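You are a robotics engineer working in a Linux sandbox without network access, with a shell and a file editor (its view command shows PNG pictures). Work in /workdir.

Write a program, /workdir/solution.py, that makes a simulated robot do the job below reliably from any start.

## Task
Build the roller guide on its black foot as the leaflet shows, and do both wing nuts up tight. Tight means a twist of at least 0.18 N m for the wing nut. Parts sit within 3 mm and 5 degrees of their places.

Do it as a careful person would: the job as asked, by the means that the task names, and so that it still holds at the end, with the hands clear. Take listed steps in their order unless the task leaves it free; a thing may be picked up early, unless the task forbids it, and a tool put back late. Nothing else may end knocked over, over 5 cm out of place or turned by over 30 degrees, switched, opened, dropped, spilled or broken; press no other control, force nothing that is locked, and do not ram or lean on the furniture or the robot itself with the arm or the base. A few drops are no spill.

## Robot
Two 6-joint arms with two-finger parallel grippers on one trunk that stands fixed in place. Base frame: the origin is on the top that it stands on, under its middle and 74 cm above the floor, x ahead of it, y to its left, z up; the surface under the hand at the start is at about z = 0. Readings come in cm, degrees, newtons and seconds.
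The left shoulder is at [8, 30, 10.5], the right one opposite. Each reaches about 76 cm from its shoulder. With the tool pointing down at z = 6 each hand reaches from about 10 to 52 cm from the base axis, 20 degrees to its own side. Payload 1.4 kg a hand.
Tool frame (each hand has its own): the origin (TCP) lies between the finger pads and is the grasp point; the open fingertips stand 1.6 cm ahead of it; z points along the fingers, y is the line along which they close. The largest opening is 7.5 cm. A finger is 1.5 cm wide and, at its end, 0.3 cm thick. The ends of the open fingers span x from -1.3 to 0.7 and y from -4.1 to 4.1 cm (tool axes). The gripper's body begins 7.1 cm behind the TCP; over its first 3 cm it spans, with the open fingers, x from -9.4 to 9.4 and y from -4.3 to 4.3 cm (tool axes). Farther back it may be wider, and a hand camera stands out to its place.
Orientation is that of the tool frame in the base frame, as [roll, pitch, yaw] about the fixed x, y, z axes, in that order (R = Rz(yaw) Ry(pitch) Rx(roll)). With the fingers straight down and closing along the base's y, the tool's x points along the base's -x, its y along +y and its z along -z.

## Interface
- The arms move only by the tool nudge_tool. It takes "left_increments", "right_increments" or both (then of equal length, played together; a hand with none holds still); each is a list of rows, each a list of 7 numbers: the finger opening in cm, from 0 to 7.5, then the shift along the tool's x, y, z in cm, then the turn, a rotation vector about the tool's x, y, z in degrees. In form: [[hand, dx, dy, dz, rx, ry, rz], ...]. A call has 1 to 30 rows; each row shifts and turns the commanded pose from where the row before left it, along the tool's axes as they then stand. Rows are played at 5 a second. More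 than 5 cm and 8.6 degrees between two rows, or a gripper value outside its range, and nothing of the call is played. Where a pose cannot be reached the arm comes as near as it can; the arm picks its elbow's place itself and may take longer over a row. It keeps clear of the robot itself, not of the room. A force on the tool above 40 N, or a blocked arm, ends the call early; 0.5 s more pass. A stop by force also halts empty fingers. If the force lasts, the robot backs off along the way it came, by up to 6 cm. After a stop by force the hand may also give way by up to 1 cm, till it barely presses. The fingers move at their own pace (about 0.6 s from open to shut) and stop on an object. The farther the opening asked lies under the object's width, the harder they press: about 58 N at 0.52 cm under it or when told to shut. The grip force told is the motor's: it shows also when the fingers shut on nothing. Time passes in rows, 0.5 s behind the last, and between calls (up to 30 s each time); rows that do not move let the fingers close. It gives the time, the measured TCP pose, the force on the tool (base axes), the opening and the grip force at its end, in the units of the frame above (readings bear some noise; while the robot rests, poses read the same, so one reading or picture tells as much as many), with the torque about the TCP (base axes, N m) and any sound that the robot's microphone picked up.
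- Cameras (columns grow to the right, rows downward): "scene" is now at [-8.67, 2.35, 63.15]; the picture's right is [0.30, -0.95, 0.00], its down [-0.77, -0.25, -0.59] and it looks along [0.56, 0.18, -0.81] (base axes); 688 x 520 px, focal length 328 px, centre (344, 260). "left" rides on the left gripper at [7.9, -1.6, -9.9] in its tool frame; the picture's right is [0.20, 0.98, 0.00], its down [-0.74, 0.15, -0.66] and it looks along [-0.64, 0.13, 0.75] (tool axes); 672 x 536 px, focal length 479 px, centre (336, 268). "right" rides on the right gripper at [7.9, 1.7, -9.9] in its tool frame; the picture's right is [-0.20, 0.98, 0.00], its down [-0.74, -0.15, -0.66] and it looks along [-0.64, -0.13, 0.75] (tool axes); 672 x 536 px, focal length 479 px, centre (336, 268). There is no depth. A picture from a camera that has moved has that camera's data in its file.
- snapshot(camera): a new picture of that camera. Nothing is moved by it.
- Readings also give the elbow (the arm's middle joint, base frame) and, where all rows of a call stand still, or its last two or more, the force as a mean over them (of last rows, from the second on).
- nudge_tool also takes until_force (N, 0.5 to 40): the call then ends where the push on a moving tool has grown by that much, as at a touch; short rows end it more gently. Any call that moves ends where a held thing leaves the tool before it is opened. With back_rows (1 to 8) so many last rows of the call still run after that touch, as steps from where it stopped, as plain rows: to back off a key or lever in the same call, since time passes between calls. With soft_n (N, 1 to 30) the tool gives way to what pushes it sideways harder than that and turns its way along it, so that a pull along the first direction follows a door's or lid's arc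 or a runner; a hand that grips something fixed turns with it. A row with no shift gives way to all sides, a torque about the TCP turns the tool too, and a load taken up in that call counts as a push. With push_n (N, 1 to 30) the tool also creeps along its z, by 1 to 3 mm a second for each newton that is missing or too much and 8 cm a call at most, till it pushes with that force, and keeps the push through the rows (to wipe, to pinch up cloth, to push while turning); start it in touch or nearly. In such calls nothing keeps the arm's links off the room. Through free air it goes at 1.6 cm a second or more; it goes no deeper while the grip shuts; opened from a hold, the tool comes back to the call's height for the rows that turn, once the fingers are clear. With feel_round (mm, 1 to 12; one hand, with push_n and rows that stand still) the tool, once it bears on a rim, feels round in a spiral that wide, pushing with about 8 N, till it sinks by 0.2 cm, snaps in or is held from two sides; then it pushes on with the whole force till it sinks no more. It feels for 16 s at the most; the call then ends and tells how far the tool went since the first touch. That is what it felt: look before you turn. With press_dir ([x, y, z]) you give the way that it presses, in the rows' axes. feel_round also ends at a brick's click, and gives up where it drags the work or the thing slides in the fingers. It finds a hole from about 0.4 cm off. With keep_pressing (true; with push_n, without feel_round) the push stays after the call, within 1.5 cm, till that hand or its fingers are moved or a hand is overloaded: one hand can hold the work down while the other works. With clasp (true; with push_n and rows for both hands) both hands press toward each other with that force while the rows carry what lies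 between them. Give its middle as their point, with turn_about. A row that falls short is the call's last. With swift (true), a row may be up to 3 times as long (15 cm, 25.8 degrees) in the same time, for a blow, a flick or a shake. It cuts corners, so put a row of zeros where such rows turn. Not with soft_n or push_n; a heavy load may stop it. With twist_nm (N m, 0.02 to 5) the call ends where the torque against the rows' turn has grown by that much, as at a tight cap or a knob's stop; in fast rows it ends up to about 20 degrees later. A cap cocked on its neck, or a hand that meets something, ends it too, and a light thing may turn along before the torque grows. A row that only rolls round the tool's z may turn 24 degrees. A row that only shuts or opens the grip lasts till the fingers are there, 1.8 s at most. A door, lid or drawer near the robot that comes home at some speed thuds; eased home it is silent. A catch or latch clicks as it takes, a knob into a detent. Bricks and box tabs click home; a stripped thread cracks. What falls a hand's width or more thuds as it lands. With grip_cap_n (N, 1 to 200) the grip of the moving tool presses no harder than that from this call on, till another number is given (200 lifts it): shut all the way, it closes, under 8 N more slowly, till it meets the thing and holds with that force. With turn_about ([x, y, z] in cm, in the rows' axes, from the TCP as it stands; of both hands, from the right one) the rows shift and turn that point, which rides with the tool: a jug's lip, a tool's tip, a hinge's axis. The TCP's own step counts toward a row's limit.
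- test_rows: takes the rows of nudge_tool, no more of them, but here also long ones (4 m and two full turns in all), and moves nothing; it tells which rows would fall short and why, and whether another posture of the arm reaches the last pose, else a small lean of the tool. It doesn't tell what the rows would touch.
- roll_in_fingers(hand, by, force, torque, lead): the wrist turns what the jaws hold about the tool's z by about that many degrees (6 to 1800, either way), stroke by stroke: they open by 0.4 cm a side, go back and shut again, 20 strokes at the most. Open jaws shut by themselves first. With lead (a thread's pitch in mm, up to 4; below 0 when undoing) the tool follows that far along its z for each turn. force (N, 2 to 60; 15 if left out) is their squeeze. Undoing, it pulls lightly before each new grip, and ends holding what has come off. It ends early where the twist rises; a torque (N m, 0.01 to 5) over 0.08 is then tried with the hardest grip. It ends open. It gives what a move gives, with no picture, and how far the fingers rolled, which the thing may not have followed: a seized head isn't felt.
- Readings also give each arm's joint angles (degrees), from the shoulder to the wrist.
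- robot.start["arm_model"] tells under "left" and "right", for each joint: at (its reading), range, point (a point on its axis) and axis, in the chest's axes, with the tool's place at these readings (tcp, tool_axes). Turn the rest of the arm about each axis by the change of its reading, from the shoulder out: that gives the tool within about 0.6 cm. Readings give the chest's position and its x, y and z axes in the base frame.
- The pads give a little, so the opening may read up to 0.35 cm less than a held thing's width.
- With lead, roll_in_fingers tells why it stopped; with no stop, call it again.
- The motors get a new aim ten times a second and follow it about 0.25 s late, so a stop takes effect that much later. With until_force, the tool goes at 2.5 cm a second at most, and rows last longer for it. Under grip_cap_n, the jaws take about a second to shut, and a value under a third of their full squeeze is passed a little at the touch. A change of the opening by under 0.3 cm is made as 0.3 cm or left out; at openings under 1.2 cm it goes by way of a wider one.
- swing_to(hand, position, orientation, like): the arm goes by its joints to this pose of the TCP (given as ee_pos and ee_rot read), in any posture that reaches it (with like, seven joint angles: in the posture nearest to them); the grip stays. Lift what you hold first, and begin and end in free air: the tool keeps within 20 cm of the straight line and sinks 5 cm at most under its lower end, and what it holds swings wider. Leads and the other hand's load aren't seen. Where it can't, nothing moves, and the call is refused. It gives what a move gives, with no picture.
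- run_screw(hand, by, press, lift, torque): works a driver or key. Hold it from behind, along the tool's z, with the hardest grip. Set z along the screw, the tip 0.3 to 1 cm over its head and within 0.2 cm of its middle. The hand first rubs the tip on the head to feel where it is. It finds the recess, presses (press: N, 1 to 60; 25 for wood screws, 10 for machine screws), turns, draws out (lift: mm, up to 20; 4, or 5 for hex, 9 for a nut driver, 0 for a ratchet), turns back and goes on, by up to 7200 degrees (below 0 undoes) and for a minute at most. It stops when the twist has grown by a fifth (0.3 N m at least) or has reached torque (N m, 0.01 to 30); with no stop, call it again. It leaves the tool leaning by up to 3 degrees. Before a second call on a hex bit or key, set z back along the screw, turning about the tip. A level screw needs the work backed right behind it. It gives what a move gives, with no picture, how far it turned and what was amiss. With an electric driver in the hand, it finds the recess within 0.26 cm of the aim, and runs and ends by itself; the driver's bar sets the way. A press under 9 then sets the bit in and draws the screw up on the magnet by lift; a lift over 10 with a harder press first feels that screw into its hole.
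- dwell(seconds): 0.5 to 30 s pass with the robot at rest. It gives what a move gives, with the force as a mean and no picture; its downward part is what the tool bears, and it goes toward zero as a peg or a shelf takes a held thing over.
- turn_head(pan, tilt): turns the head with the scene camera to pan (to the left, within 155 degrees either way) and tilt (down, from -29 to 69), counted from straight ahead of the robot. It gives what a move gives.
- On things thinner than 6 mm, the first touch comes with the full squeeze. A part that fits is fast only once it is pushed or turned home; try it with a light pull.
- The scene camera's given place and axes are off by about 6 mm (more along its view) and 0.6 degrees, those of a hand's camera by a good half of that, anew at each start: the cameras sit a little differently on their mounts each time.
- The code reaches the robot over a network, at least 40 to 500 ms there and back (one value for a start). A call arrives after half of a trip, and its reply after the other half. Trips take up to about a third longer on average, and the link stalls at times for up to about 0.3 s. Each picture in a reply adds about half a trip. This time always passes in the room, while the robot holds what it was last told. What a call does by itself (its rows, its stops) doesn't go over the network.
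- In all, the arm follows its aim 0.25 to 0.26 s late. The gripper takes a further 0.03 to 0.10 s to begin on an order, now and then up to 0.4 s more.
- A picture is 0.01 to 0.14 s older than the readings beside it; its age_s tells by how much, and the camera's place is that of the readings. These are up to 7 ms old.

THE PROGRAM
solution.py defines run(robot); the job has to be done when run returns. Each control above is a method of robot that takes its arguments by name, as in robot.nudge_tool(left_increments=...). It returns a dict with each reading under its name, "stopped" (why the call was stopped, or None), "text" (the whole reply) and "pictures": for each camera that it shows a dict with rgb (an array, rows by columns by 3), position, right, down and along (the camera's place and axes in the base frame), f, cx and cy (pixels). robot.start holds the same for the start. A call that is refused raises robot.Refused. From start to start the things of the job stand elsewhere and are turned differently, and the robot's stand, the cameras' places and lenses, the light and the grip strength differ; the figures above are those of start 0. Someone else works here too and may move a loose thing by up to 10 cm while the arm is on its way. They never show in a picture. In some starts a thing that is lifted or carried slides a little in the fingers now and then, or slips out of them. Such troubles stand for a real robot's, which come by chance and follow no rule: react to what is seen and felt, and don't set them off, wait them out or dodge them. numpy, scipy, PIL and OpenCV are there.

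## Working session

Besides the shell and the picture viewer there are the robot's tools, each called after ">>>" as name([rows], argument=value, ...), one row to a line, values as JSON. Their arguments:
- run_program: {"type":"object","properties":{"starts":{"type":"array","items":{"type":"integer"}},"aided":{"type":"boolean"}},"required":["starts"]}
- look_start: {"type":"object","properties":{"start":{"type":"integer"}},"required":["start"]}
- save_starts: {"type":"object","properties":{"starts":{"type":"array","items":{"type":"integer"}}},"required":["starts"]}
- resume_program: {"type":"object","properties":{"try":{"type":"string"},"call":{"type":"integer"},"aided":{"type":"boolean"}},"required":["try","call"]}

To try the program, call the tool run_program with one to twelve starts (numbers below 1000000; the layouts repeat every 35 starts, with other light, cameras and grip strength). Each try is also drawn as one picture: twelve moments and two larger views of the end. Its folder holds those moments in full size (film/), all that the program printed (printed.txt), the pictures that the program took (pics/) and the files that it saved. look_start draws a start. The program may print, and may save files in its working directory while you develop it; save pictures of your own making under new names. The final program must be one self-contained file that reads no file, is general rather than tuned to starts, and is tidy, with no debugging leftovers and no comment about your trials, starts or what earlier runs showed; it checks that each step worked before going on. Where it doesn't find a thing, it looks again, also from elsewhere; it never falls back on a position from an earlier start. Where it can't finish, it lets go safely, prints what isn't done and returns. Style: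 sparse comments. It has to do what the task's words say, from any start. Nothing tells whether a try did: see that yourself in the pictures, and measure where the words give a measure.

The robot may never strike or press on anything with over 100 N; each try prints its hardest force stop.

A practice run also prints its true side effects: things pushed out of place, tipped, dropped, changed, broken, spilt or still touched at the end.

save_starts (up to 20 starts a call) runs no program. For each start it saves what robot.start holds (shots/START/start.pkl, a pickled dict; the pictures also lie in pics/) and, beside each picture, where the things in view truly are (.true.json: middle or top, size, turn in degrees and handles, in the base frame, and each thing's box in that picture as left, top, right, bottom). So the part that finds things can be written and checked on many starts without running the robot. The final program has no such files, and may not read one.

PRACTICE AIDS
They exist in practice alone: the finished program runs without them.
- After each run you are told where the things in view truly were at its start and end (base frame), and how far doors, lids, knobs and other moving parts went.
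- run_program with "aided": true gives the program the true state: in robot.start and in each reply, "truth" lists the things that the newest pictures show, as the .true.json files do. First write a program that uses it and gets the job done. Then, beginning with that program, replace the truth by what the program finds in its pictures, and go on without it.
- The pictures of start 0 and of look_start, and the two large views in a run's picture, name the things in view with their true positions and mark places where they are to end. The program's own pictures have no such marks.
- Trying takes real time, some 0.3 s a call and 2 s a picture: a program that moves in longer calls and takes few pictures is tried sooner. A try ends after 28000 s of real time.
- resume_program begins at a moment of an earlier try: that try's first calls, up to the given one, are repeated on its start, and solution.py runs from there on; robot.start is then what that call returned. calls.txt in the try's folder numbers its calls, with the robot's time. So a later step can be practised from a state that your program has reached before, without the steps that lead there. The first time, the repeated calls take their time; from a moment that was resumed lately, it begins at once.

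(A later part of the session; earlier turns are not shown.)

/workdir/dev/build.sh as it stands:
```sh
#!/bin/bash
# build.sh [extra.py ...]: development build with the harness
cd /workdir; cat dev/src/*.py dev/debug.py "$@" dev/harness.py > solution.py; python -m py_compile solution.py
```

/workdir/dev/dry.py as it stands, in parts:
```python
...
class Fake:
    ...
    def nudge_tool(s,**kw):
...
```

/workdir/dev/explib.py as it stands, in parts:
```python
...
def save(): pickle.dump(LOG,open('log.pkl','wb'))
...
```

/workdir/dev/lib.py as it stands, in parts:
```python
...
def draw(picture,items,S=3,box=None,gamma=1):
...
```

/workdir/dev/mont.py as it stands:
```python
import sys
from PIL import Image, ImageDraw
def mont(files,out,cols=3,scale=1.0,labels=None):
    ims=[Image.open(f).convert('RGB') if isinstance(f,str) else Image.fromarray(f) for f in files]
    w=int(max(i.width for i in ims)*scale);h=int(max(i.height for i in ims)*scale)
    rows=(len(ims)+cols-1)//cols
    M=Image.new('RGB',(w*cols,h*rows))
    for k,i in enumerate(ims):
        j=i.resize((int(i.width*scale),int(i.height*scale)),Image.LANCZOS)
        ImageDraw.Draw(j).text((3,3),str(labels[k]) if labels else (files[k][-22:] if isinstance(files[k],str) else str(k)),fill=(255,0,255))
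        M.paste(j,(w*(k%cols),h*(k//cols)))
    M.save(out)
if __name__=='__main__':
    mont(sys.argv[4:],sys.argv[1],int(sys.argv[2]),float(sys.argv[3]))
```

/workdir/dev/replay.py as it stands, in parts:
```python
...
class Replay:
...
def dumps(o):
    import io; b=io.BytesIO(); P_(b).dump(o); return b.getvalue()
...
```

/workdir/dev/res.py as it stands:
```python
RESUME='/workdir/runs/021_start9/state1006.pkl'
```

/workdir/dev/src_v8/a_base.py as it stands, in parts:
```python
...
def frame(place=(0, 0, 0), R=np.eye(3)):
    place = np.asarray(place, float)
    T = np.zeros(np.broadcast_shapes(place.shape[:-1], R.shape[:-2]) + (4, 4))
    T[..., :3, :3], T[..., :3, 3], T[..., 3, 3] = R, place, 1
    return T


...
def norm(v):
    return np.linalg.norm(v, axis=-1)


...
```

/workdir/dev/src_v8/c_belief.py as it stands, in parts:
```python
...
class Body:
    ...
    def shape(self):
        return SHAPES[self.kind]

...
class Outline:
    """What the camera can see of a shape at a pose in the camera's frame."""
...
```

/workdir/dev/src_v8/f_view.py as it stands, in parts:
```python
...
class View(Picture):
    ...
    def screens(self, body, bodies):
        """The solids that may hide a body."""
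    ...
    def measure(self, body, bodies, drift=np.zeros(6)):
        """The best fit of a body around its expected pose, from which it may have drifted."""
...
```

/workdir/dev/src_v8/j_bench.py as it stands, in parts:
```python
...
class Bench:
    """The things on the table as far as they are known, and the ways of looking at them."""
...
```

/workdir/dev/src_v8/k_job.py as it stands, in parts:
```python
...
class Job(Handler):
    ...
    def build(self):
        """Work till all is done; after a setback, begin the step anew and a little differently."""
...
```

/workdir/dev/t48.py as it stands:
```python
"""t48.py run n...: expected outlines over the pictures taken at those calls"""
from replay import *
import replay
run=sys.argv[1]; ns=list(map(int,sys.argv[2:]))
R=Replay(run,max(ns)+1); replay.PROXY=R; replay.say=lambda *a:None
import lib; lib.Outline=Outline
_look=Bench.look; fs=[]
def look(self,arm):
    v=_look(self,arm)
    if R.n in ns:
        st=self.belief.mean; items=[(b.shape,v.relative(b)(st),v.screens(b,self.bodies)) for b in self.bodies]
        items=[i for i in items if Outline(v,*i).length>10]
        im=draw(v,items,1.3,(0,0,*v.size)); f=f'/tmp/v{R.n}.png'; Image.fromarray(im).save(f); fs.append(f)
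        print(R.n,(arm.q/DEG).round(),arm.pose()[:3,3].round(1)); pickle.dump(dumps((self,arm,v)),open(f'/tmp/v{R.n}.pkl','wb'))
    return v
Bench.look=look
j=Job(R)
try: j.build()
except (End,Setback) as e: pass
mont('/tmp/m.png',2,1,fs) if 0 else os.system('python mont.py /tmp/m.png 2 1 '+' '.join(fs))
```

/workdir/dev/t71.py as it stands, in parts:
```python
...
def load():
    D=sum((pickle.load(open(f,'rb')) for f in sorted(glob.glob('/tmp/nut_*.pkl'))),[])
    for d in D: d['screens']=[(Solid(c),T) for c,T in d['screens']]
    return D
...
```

```bash
cd /workdir; grep -n "TRUE\|plan\|sunk\|stirred" runs/036_start23/say.txt | head -40 | cut -c1-150; sed -n '/^ 53 /,/^ 72 /p' runs/036_start23/say.txt | cut -c1-140; cat /tmp/q1.py
```

```text
2: 12   27 plan axle [42.889 33.497  3.1  ] left cost 2.4 tilt 5 goal [33.891 19.504  0.45 ]
18: 28   70 replan left cost 1.0 tilt 10 goal [33.612 19.553  0.445]
24: 30   74 replan left cost 1.0 tilt 10 goal [33.418 19.598  0.444]
38: 42   96 sunk [0. 0.] [-0.4 -0.   7.8 -0.9  0.6] [-1.41  0.59 -0.43]
43: 47  102 TRUE axle [-3.5   0.08  3.1 ] tilt 0 yaw -117.0 foot [31.7, 19.2] 3.00
44: 47  102 plan axle [43.883 38.298  3.101] left cost 0.2 tilt 5 goal [29.879 19.516  0.455]
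49: 49  106 replan left cost 0.2 tilt 5 goal [29.867 19.385  0.454]
63: 61  128 sunk [0. 0.] [ 1.6 -0.3  9.6  1.4 -2. ] [-1.84  0.59  2.52]
74: 69  141 sunk [0.2 0. ] [ 1.   1.2  7.7 -0.6  2.5] [-0.32  0.18  0.97]
79: 74  146 TRUE axle [ 0.58 -0.33  4.3 ] tilt 0 yaw 167.0 foot [31.7, 19.2] 3.00
80: 74  146 plan axle [44.165 42.763  3.114] left cost 0.4 tilt 10 goal [26.295 19.271  0.465]
84: 76  152 replan left cost 0.4 tilt 10 goal [26.287 19.27   0.466]
98: 88  173 sunk [0. 0.] [ 0.1 -0.3  7.5 -1.   0.8] [-1.51  0.14  0.17]
103: 93  179 TRUE axle [3.71 0.01 3.1 ] tilt 0 yaw -132.0 foot [31.7, 19.2] 3.00
104: 93  179 plan washer [28.451 39.012  1.843] left cost 1.9 tilt 0 goal [33.468 19.493  4.396]
111: 95  184 replan left cost 1.9 tilt 0 goal [33.448 19.541  4.397]
128:107  208 sunk [0. 0.] [ 2.5 -0.6 49.4 -1.3  1.1] [-2.33  0.63  0.26]
135:112  213 TRUE washer [-3.6   0.09  1.8 ] tilt 0 yaw -94.0 foot [31.7, 19.2] 3.00
136:112  213 plan washer [27.754 43.967  1.85 ] left cost 2.0 tilt 0 goal [29.858 19.369  4.407]
139:114  219 replan left cost 1.9 tilt 0 goal [29.848 19.401  4.408]
156:126  242 sunk [0. 0.] [ 4.5  1.5 52.2 -3.3  0.7] [ 0.46 -0.07  1.83]
163:131  248 TRUE washer [-3.6   0.09  1.8 ] tilt 0 yaw -94.0 foot [31.7, 19.2] 3.00
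166:133  251 TRUE washer [-3.6   0.09  1.8 ] tilt 0 yaw -94.0 foot [31.7, 19.2] 3.00
169:135  256 TRUE washer [-3.6   0.09  1.8 ] tilt 0 yaw -94.0 foot [31.7, 19.2] 3.00
172:137  263 TRUE washer [-3.6   0.09  1.8 ] tilt 0 yaw -94.0 foot [31.7, 19.2] 3.00
174:137  263 plan washer [26.943 48.928  1.864] left cost 2.1 tilt 0 goal [29.816 19.384  4.408]
177:140  273 replan left cost 2.1 tilt 0 goal [29.807 19.395  4.409]
193:151  294 sunk [0. 0.] [ 1.8 -0.8 47.2  2.8  1.4] [-1.01  0.27 -0.28]
200:156  300 TRUE washer [-3.6   0.09  1.8 ] tilt 0 yaw -94.0 foot [31.7, 19.2] 3.00
203:158  303 TRUE washer [-0.81  1.74  2.  ] tilt 14 yaw -165.0 [0.03 0.5  2.2 ] tilt 21 yaw -105.0 foot [31.7, 19.2] 3.00
206:160  307 TRUE washer [-0.81  1.74  2.  ] tilt 14 yaw -165.0 [0.03 0.5  2.2 ] tilt 21 yaw -105.0 foot [31.7, 19.2] 3.00
209:162  314 TRUE washer [-0.81  1.74  2.  ] tilt 14 yaw -165.0 [0.03 0.5  2.2 ] tilt 21 yaw -105.0 foot [31.7, 19.2] 3.00
211:162  314 plan washer [30.798 17.782  2.059] left cost 6.3 tilt 25 goal [29.817 19.389  4.408]
217:164  329 replan left cost 5.9 tilt 25 goal [29.823 19.373  4.408]
238:180  361 sunk [0. 0.] [ 2.4 -1.2 47.7 -1.6  2.5] [-1.37  1.27  0.13]
245:185  367 TRUE washer [-0.01 -0.1   2.1 ] tilt 0 yaw -175.0 [0.34 0.68 1.8 ] tilt 0 yaw -101.0 foot [31.7, 19.2] 3.00
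248:187  370 TRUE washer [-0.01 -0.1   2.1 ] tilt 0 yaw -175.0 [0.34 0.68 1.8 ] tilt 0 yaw -101.0 foot [31.7, 19.2] 3.00
251:189  374 TRUE washer [-0.01 -0.1   2.1 ] tilt 0 yaw -175.0 [0.34 0.68 1.8 ] tilt 0 yaw -101.0 foot [31.7, 19.2] 3.00
254:191  381 TRUE washer [-0.01 -0.1   2.1 ] tilt 0 yaw -175.0 [0.34 0.68 1.8 ] tilt 0 yaw -101.0 foot [31.7, 19.2] 3.00
256:191  381 plan washer [33.551 19.564  1.762] left cost 3.7 tilt 0 goal [29.836 19.382  4.408]
import pickle,sys,collections
L=pickle.load(open(sys.argv[1]+'/log.pkl','rb'))
seen=collections.OrderedDict()
for d in L:
    for t in d.get('truth') or []:
        if t['name']==sys.argv[2]:
            k=tuple(round(x) for x in t['centre'])
            seen.setdefault(k,[]).append((d['n'],d['call'],list(d['pictures'])))
for k,v in seen.items(): print(k,len(v),v[0],v[-1])
```

```bash
cd /workdir; python /tmp/q1.py runs/036_start23 "steel axle" | cut -c1-250 | head -40; python /tmp/q1.py runs/036_start23 "thrust washer" | cut -c1-250 | head -50
```

```text
(46, 43, 3) 39 (0, 'start', ['scene', 'right', 'left']) (79, 'nudge_tool', [])
(45, 38, 3) 45 (0, 'start', ['scene', 'right', 'left']) (52, 'nudge_tool', [])
(45, 34, 3) 28 (0, 'start', ['scene', 'right', 'left']) (33, 'nudge_tool', [])
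(46, 42, 3) 1 (33, 'nudge_tool', []) (33, 'nudge_tool', [])
(45, 34, 7) 2 (34, 'nudge_tool', []) (35, 'snapshot', ['left'])
(35, 19, 10) 2 (36, 'nudge_tool', []) (37, 'snapshot', ['left'])
(35, 19, 7) 1 (38, 'nudge_tool', []) (38, 'nudge_tool', [])
(35, 19, 6) 3 (39, 'nudge_tool', []) (41, 'nudge_tool', [])
(35, 19, 4) 1 (42, 'nudge_tool', []) (42, 'nudge_tool', [])
(35, 19, 3) 149 (43, 'nudge_tool', []) (356, 'turn_head', [])
(45, 38, 7) 2 (53, 'nudge_tool', []) (54, 'snapshot', ['left'])
(32, 19, 10) 2 (55, 'nudge_tool', []) (56, 'snapshot', ['left'])
(32, 19, 7) 1 (57, 'nudge_tool', []) (57, 'nudge_tool', [])
(32, 19, 6) 8 (58, 'nudge_tool', []) (68, 'nudge_tool', [])
(31, 20, 4) 31 (61, 'nudge_tool', []) (125, 'nudge_tool', [])
(31, 19, 4) 4 (62, 'nudge_tool', []) (71, 'snapshot', ['left'])
(31, 19, 5) 1 (69, 'nudge_tool', []) (69, 'nudge_tool', [])
(45, 43, 6) 2 (80, 'nudge_tool', []) (81, 'snapshot', ['left'])
(28, 19, 10) 2 (82, 'nudge_tool', []) (83, 'snapshot', ['left'])
(28, 19, 7) 1 (84, 'nudge_tool', []) (84, 'nudge_tool', [])
(28, 19, 6) 3 (85, 'nudge_tool', []) (87, 'nudge_tool', [])
(28, 19, 4) 1 (88, 'nudge_tool', []) (88, 'nudge_tool', [])
(28, 19, 3) 73 (89, 'nudge_tool', []) (196, 'nudge_tool', [])
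(29, 20, 2) 38 (126, 'nudge_tool', []) (170, 'snapshot', ['left'])
(27, 22, 2) 25 (171, 'nudge_tool', []) (197, 'nudge_tool', [])
(28, 20, 3) 87 (197, 'nudge_tool', []) (356, 'turn_head', [])
(28, 22, 2) 91 (198, 'nudge_tool', []) (356, 'turn_head', [])
(30, 39, 2) 22 (0, 'start', ['scene', 'right', 'left']) (98, 'nudge_tool', [])
(28, 48, 2) 22 (8, 'snapshot', ['scene']) (143, 'nudge_tool', [])
(29, 44, 2) 19 (8, 'snapshot', ['scene']) (117, 'nudge_tool', [])
(30, 39, 6) 2 (99, 'nudge_tool', []) (100, 'snapshot', ['left'])
(35, 19, 8) 2 (101, 'nudge_tool', []) (102, 'snapshot', ['left'])
(35, 19, 7) 2 (103, 'nudge_tool', []) (104, 'snapshot', ['left'])
(36, 19, 7) 2 (105, 'nudge_tool', []) (106, 'nudge_tool', [])
(35, 19, 5) 3 (107, 'nudge_tool', []) (199, 'snapshot', ['left'])
(35, 19, 4) 2 (108, 'nudge_tool', []) (109, 'snapshot', ['left'])
(35, 19, 2) 74 (110, 'nudge_tool', []) (197, 'nudge_tool', [])
(29, 44, 6) 2 (118, 'nudge_tool', []) (119, 'snapshot', ['left'])
(32, 19, 8) 10 (120, 'nudge_tool', []) (201, 'snapshot', ['left'])
(31, 19, 5) 2 (126, 'nudge_tool', []) (151, 'nudge_tool', [])
(32, 19, 4) 8 (127, 'nudge_tool', []) (208, 'snapshot', ['left'])
(32, 19, 2) 111 (129, 'nudge_tool', []) (356, 'turn_head', [])
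(28, 48, 6) 1 (144, 'nudge_tool', []) (144, 'nudge_tool', [])
(28, 49, 6) 1 (145, 'snapshot', ['left']) (145, 'snapshot', ['left'])
(31, 19, 8) 2 (146, 'nudge_tool', []) (147, 'snapshot', ['left'])
(32, 19, 7) 11 (148, 'nudge_tool', []) (205, 'nudge_tool', [])
(33, 18, 2) 18 (154, 'nudge_tool', []) (171, 'nudge_tool', [])
(31, 18, 2) 26 (171, 'nudge_tool', []) (196, 'nudge_tool', [])
(33, 18, 6) 2 (172, 'nudge_tool', []) (173, 'snapshot', ['left'])
(32, 19, 5) 2 (180, 'nudge_tool', []) (206, 'nudge_tool', [])
(31, 19, 2) 40 (197, 'nudge_tool', []) (356, 'turn_head', [])
```

```bash
cd /workdir; sed -n 49,80p runs/036_start23/say.txt | cut -c1-140; python - <<'EOF'
import pickle
L=pickle.load(open('/workdir/runs/036_start23/log.pkl','rb'))
for d in L[50:76]:
    T=[(t['centre'],t['tilt']) for t in d.get('truth') or [] if t['name']=='steel axle' and (abs(t['centre'][0]-31.5)<2 or t['centre'][2]>5)]
    print(d['n'],d['call'],d.get('left_ee_pos'),d.get('left_contact_force'),d.get('left_width'),T)
EOF
```

```text
 49  106 replan left cost 0.2 tilt 5 goal [29.867 19.385  0.454]
 51  109    see axle 0.82/192/2.4 [-0.2 -0.  -0.  -0.1  0.2 -0. ] 
 51  109 at grasp [ 0.955  1.898 -0.541]
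 52  111 shut 0.66 [-1.3  -0.62  0.79]
 54  113    see axle 0.83/150/0.5 [-0.1  0.1  0.1 -0.2 -0.2  0. ] 
 54  113 in hand [ 0.652 -0.616 -0.259 -0.177 -0.208  0.01 ]
 56  118    see axle 0.84/149/0.9 [-0.1  0.   0.   0.   0.3 -0. ] 
 56  118    see foot 0.92/1541/1.1 [-0.1  0.  -0.   0.   0.  -0.1] 
 56  118    miss [ 1.5  0.1 74.6 -0.6  0.1]
 59  123    see axle 0.77/151/1.8 [ 2.5 -2.4 -5.1 -2.5 -2.5  0. ] DRIFT 0.10
 59  123    see foot 0.88/2032/3.0 [-0.3 -0.1  0.  -0.   0.   0.2] 
 59  123    miss [-3.3  5.1 23.1  4.2 -4.2]
 59  123    aim [-1.61   4.017]
 60  126    aim [-0.554  0.018]
 61  128 sunk [0. 0.] [ 1.6 -0.3  9.6  1.4 -2. ] [-1.84  0.59  2.52]
 63  130    see foot 0.85/2069/2.3 [ 0.1  0.2 -0.   0.   0.  -0.2] 
 63  130    miss [ 1.7 -0.4  9.5 -0.1 -0.3]
 65  132    see axle 0.74/153/1.0 [-0.1  0.1  0.2 -0.  -0.  -0. ] 
 65  132    see foot 0.91/1938/2.1 [ 0.3 -0.2 -0.  -0.   0.  -0.1] 
 65  132    miss [-1.  -0.1 28.9  0.1 -0.1]
 67  135    see axle 0.88/152/0.9 [ 2.3 -1.1 -4.4  1.9  0.5  0.4] DRIFT 0.25
 67  135    see foot 0.89/1965/3.2 [-0.3 -0.3  0.   0.  -0.   0.2] 
 67  135    miss [-3.3  3.5 22.4  2.2  0.7]
 67  135    aim [-0.685  0.789]
 68  138    aim [-0.369 -0.126]
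 69  141 sunk [0.2 0. ] [ 1.   1.2  7.7 -0.6  2.5] [-0.32  0.18  0.97]
 71  143    see foot 0.85/2070/1.9 [-0.1  0.1  0.  -0.   0.   0. ] 
 71  143    miss [ 1.5  1.9  5.4 -0.3  0.1]
 74  146    see foot 0.92/1776/1.4 [ 0.2  0.   0.  -0.   0.   0. ] 
 74  146    see axle 0.77/143/3.4 [-0.5 -1.6  0.1  1.9  1.  -0. ] 
 74  146 TRUE axle [ 0.58 -0.33  4.3 ] tilt 0 yaw 167.0 foot [31.7, 19.2] 3.00
 74  146 plan axle [44.165 42.763  3.114] left cost 0.4 tilt 10 goal [26.295 19.271  0.465]
50 nudge_tool [45.15, 38.36, 5.32] [-2.4, -0.6, 0.1] 2.46 []
51 snapshot None None None []
52 nudge_tool [45.17, 38.32, 5.31] [-0.8, -0.5, 1.1] 0.66 []
53 nudge_tool [45.28, 38.31, 9.44] [-2.9, -0.7, -1.3] 0.66 [([45.3, 38.2, 7.2], 0)]
54 snapshot None None None [([45.3, 38.2, 7.2], 0)]
55 nudge_tool [31.52, 18.98, 12.52] [1.0, 0.8, 1.1] 0.66 [([31.5, 19.2, 10.3], 1)]
56 snapshot None None None [([31.5, 19.2, 10.3], 1)]
57 nudge_tool [31.5, 19.06, 9.59] [3.0, -1.5, 2.2] 0.66 [([31.5, 19.2, 7.3], 0)]
58 nudge_tool [31.56, 18.97, 7.86] [-1.0, -0.1, 0.7] 0.66 [([31.6, 19.1, 5.6], 3)]
59 snapshot None None None [([31.6, 19.1, 5.6], 3)]
60 nudge_tool [31.47, 19.29, 7.89] [0.0, 0.4, -0.4] 0.66 [([31.5, 19.3, 5.6], 2)]
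61 nudge_tool [31.29, 19.31, 6.52] [-2.4, 0.1, 2.0] 0.66 [([31.3, 19.5, 4.3], 1)]
62 nudge_tool [31.4, 19.1, 6.5] [-2.1, 2.4, 1.4] 0.66 [([31.4, 19.4, 4.3], 3)]
63 snapshot None None None [([31.4, 19.4, 4.3], 3)]
64 nudge_tool [31.62, 19.07, 8.44] [-0.8, 1.0, -1.7] 0.66 [([31.6, 19.3, 6.2], 4)]
65 snapshot None None None [([31.6, 19.3, 6.2], 4)]
66 nudge_tool [31.53, 19.02, 8.24] [-1.2, 0.3, 0.5] 0.66 [([31.5, 19.2, 6.0], 2)]
67 snapshot None None None [([31.5, 19.2, 6.0], 2)]
68 nudge_tool [31.5, 19.07, 8.26] [-2.6, 0.7, -1.5] 0.66 [([31.6, 19.2, 6.0], 2)]
69 nudge_tool [31.35, 19.07, 6.76] [0.0, 1.0, 1.3] 0.66 [([31.3, 19.4, 4.6], 5)]
70 nudge_tool [31.32, 19.23, 6.55] [2.4, -2.2, 3.6] 0.66 [([31.2, 19.4, 4.3], 3)]
71 snapshot None None None [([31.2, 19.4, 4.3], 3)]
72 nudge_tool [31.29, 19.23, 6.56] [-0.2, 0.1, -0.5] 2.16 [([31.1, 19.5, 4.3], 0)]
73 nudge_tool [31.33, 19.22, 10.41] [0.1, 0.0, -2.2] 2.16 [([31.1, 19.5, 4.3], 0)]
74 snapshot None None None [([31.1, 19.5, 4.3], 0)]
75 nudge_tool [45.54, 42.67, 10.5] [-5.5, -1.9, -2.1] 2.46 [([31.1, 19.5, 4.3], 0)]
```

```bash
cd /workdir/dev; cat > t82.py <<'EOF'
"""t82.py run n...: held part (or kind) outline before/after the look at those calls"""
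from replay import *
import replay
run=sys.argv[1]; kind=sys.argv[2]; ns=list(map(int,sys.argv[3:]))
R=Replay(run,max(ns)+1); replay.PROXY=R; replay.say=lambda *a:None
import lib; lib.Outline=Outline
_track=Bench.track; fs=[]
def track(self,v,b,*d,**k):
    if R.n in ns and b.kind==kind:
        pickle.dump(dumps((self,b,v)),open(f'/tmp/v{R.n}.pkl','wb'))
        f0=v.measure(b,self.bodies); sc=v.screens(b,self.bodies)
        f=_track(self,v,b,*d,**k)
        px=Outline(v,b.shape,f0.pose,[]).pixels; c=(px.min(0)+px.max(0))/2; r=(px.max(0)-px.min(0)).max()/2+15; box=np.r_[c-r,c+r]
        im=np.hstack([draw(v,it,450,box,.7) for it in([(b.shape,frame((0,0,-50)),[])],[(b.shape,f0.pose,sc)],[(b.shape,f.pose,sc)])])
        print(R.n,'%.2f/%d'%(f0.score,f0.length),'%.2f/%d'%(f.score,f.length)); fs.append(im); return f
    return _track(self,v,b,*d,**k)
Bench.track=track
j=Job(R)
try: j.build()
except (End,Setback) as e: pass
w=min(i.shape[1] for i in fs); Image.fromarray(np.vstack([i[:,:w] for i in fs])).save('/tmp/m.png')
EOF
export OMP_NUM_THREADS=1; SRC=/workdir/dev/src_v8 python t82.py ../runs/036_start23 axle 56 59 67 74
```

```text
56 0.84/149 0.84/149
59 0.67/151 0.77/151
67 0.72/151 0.88/152
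74 0.77/143 0.77/143
```

View /tmp/m.png

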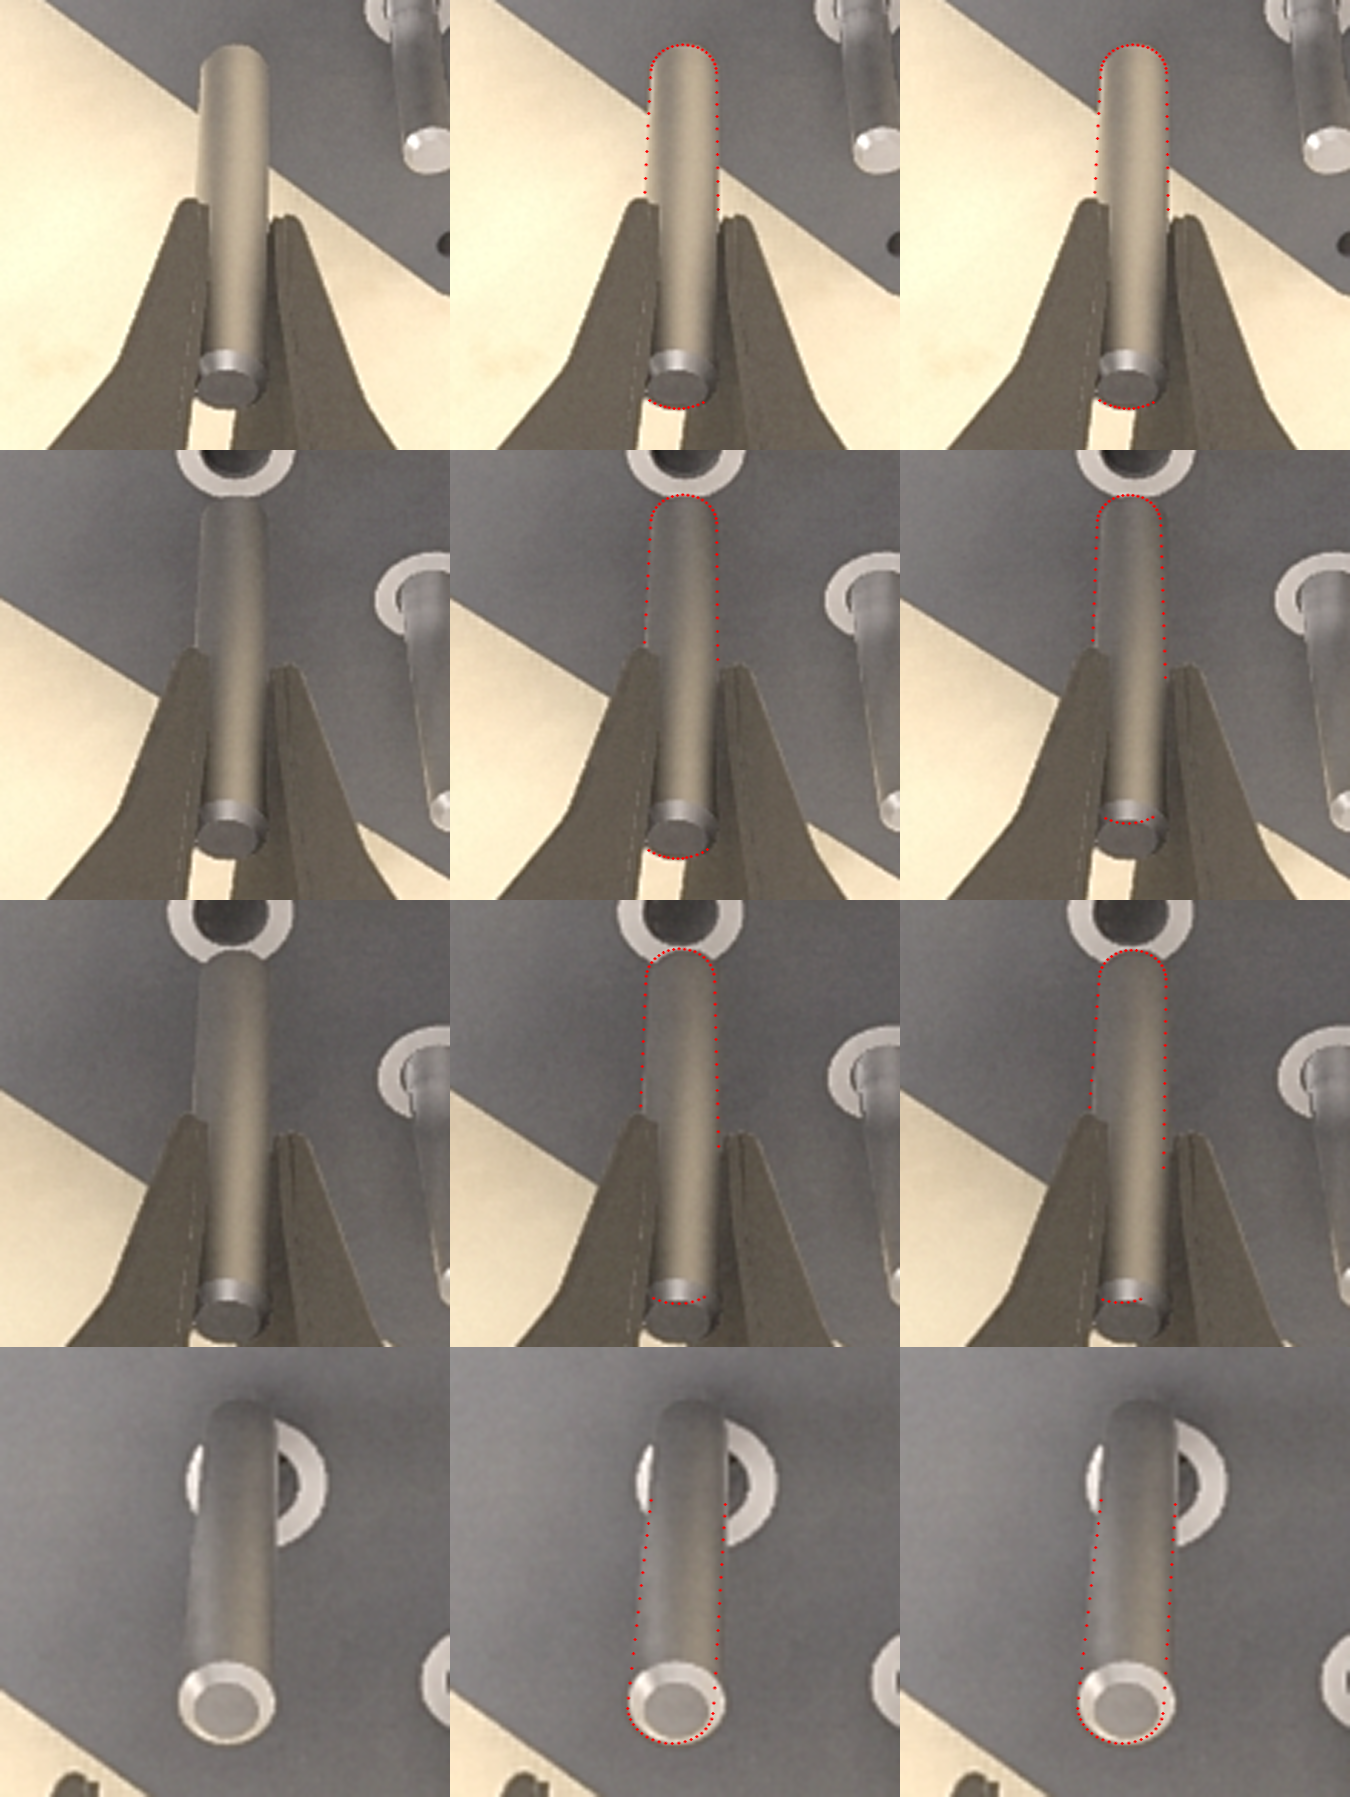

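```bash
cd /workdir/dev; export OMP_NUM_THREADS=1; grep -n "plan\|see foot" ../runs/036_start18/say.txt | awk '$2>=285 && $2<=352' | cut -c1-120; SRC=/workdir/dev/src_v8 python t48.py ../runs/036_start18 341 343 349 352
```

```text
190:157  287    see foot 0.90/1071/1.4 [ 0.2  0.  -0.   0.  -0.  -0. ] 
193:157  287 plan bush [32.246 25.162  1.4  ] left cost 0.5 tilt 0 goal [25.18   8.244  3.999]
194:159  292    see foot 0.00/0/0.0 [0. 0. 0. 0. 0. 0.] 
200:159  292 replan left cost 0.5 tilt 0 goal [25.127  8.257  4.002]
207:166  304    see foot 0.97/604/3.2 [-0.3  0.5 -0.   0.  -0.  -0.2] 
211:168  306    see foot 0.94/611/3.1 [ 0.1 -0.4  0.   0.   0.   0.2] 
220:174  317    see foot 0.90/801/1.1 [-0.  -0.1 -0.   0.   0.   0. ] 
223:177  320    see foot 0.94/786/1.3 [ 0.2  0.1 -0.   0.  -0.   0. ] 
226:177  320 plan bush [24.926 54.779  1.4  ] left cost 0.5 tilt 0 goal [24.497 11.804  4.008]
229:179  327 replan left cost 0.5 tilt 0 goal [24.537 11.799  4.008]
236:186  339    see foot 0.89/1204/3.4 [-0.5  0.6 -0.   0.  -0.  -0.1] 
240:188  341    see foot 0.86/1162/4.0 [ 0.3 -0.6  0.   0.   0.   0.2] 
248:193  350    see foot 0.88/1400/1.2 [ 0.1 -0.1  0.  -0.   0.   0. ] 
341 [73. 45. 31. 78.  0.  7.] [23.2 17.2 11.3]
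343 [72. 48. 28. 77. -0.  6.] [24.2 18.3 10.5]
349 [72. 49. 34. 72. -0.  6.] [24.2 18.4  7.1]
352 [72. 45. 33. 72. -0.  6.] [24.4 18.4 10.7]
```

View /tmp/m.png

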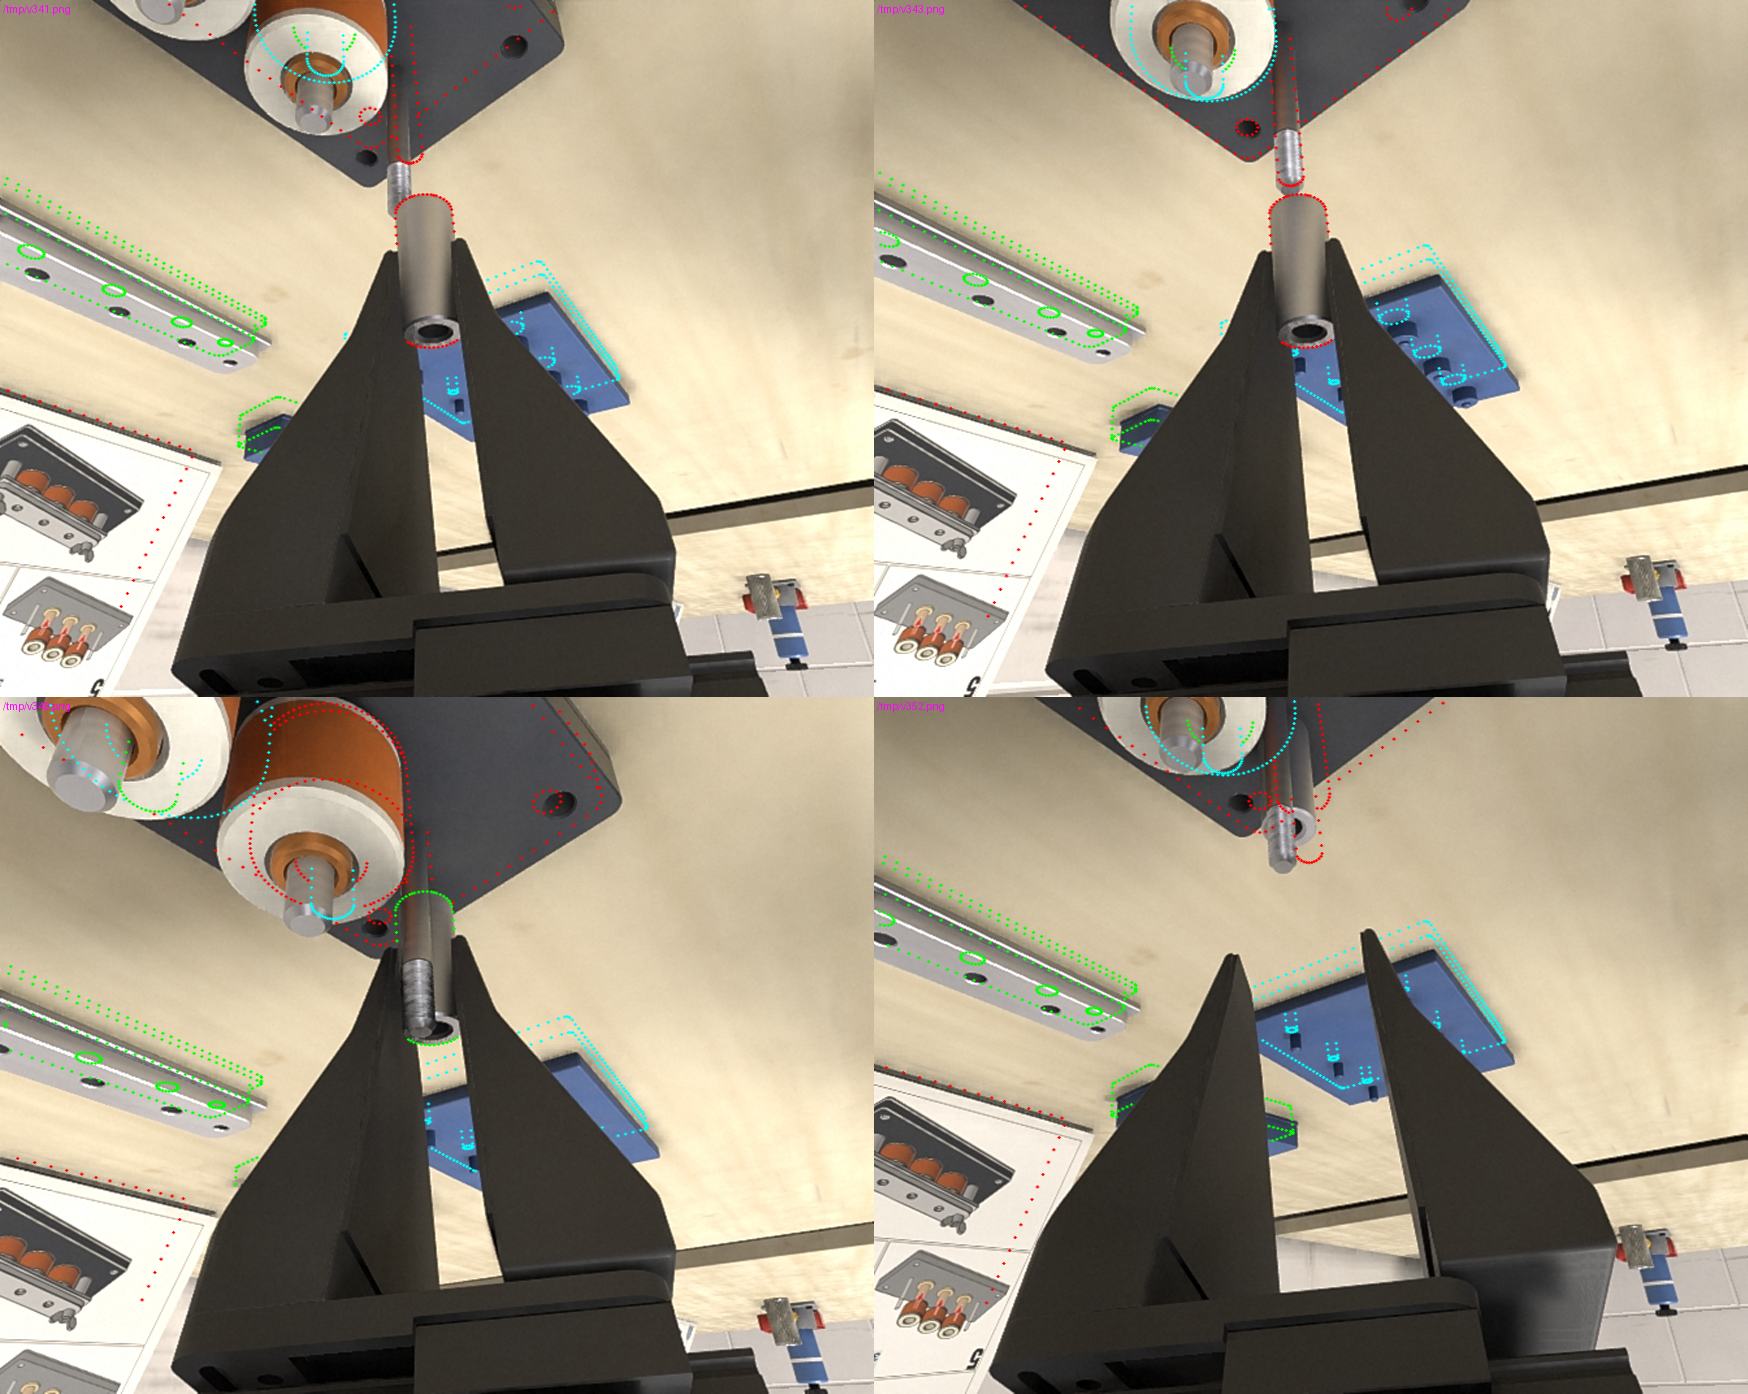

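```bash
cd /workdir; n=$(grep -n "plan.*right" runs/036_start18/say.txt | head -1 | cut -d: -f1); sed -n "$n,\$p" runs/036_start18/say.txt | awk '$1<=341' | grep -v " aim " | cut -c1-130
```

```text
313  547 plan spacer [ 42.24  -28.019   1.6  ] right cost 2.2 tilt 20 goal [23.442 17.808  5.017]
318  567    see foot 0.58/1067/3.2 [ 0.4  1.5 -0.  -0.  -0.  -0.1] 
320  570    see foot 0.38/1010/1.5 [0. 0. 0. 0. 0. 0.] 
322  573    see foot 0.38/979/1.4 [0. 0. 0. 0. 0. 0.] 
324  576    see foot 0.65/1238/2.8 [ 5.8  0.5  0.  -0.   0.   0.1] DRIFT 1.20
326  580    see foot 0.80/839/5.6 [-0.8  6.9 -0.1  0.1 -0.1  2.5] DRIFT 1.20
328  584    see foot 0.66/1400/3.2 [-10.3  -8.5   0.2   0.2  -0.1  -0.8] DRIFT 1.20
330  587    see foot 0.51/1545/3.6 [ 1.1  0.4  0.1  0.  -0.  -0.4] 
332  592    see spacer 0.89/226/2.5 [-18.1   0.9   0.    0.   -0.    0. ] 
332  592 replan right cost 0.7 tilt 20 goal [23.471 17.399  5.055]
334  595    see spacer 0.94/296/2.4 [ 0.8  1.2  0.   0.1  0.  -0. ] DRIFT 0.25
334  595 at grasp [ 2.587 -2.008  0.996]
336  598    see spacer 0.93/297/1.6 [ 0.5 -0.2  0.   0.   0.   0. ] 
336  598 at grasp [-0.788  0.665  0.21 ]
337  599 shut 1.16 [-0.35 -0.12  1.08]
339  601    see spacer 0.99/143/0.6 [-0.  -0.1  0.3 -0.3  0.3  0. ] 
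339  601 in hand [-0.819 -0.316  0.198 -0.238  0.248  0.   ]
341  607    see spacer 0.94/143/0.7 [-0.1 -0.   0.1 -0.1  0.2 -0. ] 
341  607    see foot 0.77/748/6.5 [ 10.5 -10.1   0.2   0.1  -0.1  -0.7] DRIFT 0.25
341  607    miss [-10.   14.3  83.2   0.3  -0.2]
```

```bash
cd /workdir; cat dev/res.sh; tail -22 runs/036_start12/calls.txt | cut -c1-120 | head -8; cat > solution.py <<'EOF'
import numpy as np
from scipy.spatial.transform import Rotation
def run(robot):
    r=robot.start
    R=Rotation.from_euler('xyz',r['left_ee_rot'],degrees=True).as_matrix(); p=np.array(r['left_ee_pos'])
    print(p,r['left_width'])
    out=p-(6.4,22.4,0); out[2]=0; out/=np.linalg.norm(out)
    for name,d in (('up',np.array([0,0,1.])),('out',out),('both',(out+(0,0,1))/2**.5),('outup',(out+(0,0,.3))/1.044),('in',-out)):
        res=[]
        for L in (.1,.3,.6,1.2,2.5,4.5):
            t=robot.test_rows(left_increments=[[0,*(R.T@d*L).round(2).tolist(),0,0,0]])['text']
            res.append('ok' if 'fall short' not in t else t[t.find('short by')+9:][:3])
        print(name,res)
    print(t)
    d=(out+(0,0,1))/2**.5
    r=robot.nudge_tool(left_increments=[[0,*(R.T@d*3).round(2).tolist(),0,0,0],[0]*7]); print(r['left_ee_pos'],r['left_width'],[r[k] for k in r if 'reach' in k])
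EOF
```

```text
#!/bin/bash
# res.sh state.pkl : build that resumes from a saved state
echo "RESUME='/workdir/$1'" > /workdir/dev/res.py; /workdir/dev/build.sh dev/res.py "${@:2}"
198 492.1 s nudge_tool
199 496.2 s nudge_tool
200 500.2 s nudge_tool
201 500.5 s snapshot
202 533.5 s nudge_tool
203 533.9 s snapshot
204 535.5 s nudge_tool
205 536.5 s nudge_tool
```

>>> resume_program(try="036_start12", call=204, aided=true)

```text
start 12: the program ran to its end; ended at 546 s after 31 calls; force stops 0; side effects: rg bush1 is still touched; picture: runs/037_start12/film.png
truly, at the start (base frame, cm): guide foot middle [29.7, 4.3, 3.4], turned 78.0 degrees; steel axle middle [53.0, 34.8, 3.1], turned -105.0 degrees; thrust washer middle [34.6, 37.8, 1.9], turned -88.0 degrees; bronze bush middle [9.8, 19.8, 1.4], turned 60.0 degrees; guide roller middle [40.9, 15.9, 1.3], turned -140.0 degrees; steel axle middle [51.8, 30.5, 3.1], turned -105.0 degrees; thrust washer middle [34.8, 32.8, 1.9], turned -88.0 degrees; bronze bush middle [21.5, 18.0, 1.4], turned 103.0 degrees; guide roller middle [24.9, -18.8, 1.3], turned -102.0 degrees; steel axle middle [50.7, 26.1, 3.1], turned -105.0 degrees; thrust washer middle [35.0, 27.9, 1.9], turned -88.0 degrees; bronze bush middle [52.8, -1.0, 1.4], turned 136.0 degrees; guide roller middle [15.2, -8.9, 1.3], turned 93.0 degrees; top rail middle [50.3, -21.7, 0.6], turned -83.0 degrees; spacer middle [27.0, -25.2, 1.6], turned 17.0 degrees; spacer middle [28.2, -36.3, 1.6], turned 166.0 degrees
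truly, at the end (base frame, cm): guide foot middle [29.7, 4.3, 3.4], turned 78.0 degrees; steel axle middle [30.4, 7.9, 3.1], turned 156.0 degrees; thrust washer middle [30.4, 7.8, 1.8], turned 159.0 degrees; bronze bush middle [11.4, 18.4, 3.2], turned 60.0 degrees; guide roller middle [40.9, 15.9, 1.3], turned -140.0 degrees; steel axle middle [29.7, 4.3, 3.1], turned -146.0 degrees; thrust washer middle [29.7, 4.3, 1.8], turned 168.0 degrees; guide roller middle [24.9, -18.8, 1.3], turned -102.0 degrees; steel axle middle [29.0, 0.8, 3.1], turned -130.0 degrees; thrust washer middle [28.9, 0.8, 1.8], turned -31.0 degrees; bronze bush middle [52.8, -1.0, 1.4], turned 136.0 degrees; guide roller middle [15.2, -8.9, 1.3], turned 93.0 degrees; top rail middle [50.3, -21.7, 0.6], turned -83.0 degrees; spacer middle [27.0, -25.2, 1.6], turned 17.0 degrees; spacer middle [28.2, -36.3, 1.6], turned 166.0 degrees; wing nut middle [48.3, 10.6, 0.9], turned -88.0 degrees
[10.09 19.87  2.88] 1.29
up ['ok', 'ok', '0.3', '0.9', '2.2', '4.3']
out ['ok', 'ok', 'ok', 'ok', 'ok', 'ok']
both ['ok', 'ok', 'ok', 'ok', 'ok', 'ok']
outup ['ok', 'ok', 'ok', 'ok', 'ok', 'ok']
in ['ok', 'ok', '0.5', '1.2', '2.5', '4.4']
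left hand would fall short: row 1 (row 1: the arm would meet the robot's body; short by 4.4 cm and 0.0 degrees; no clear posture reaches the last pose from here)
[11.69, 18.52, 4.64] 1.29 []
```

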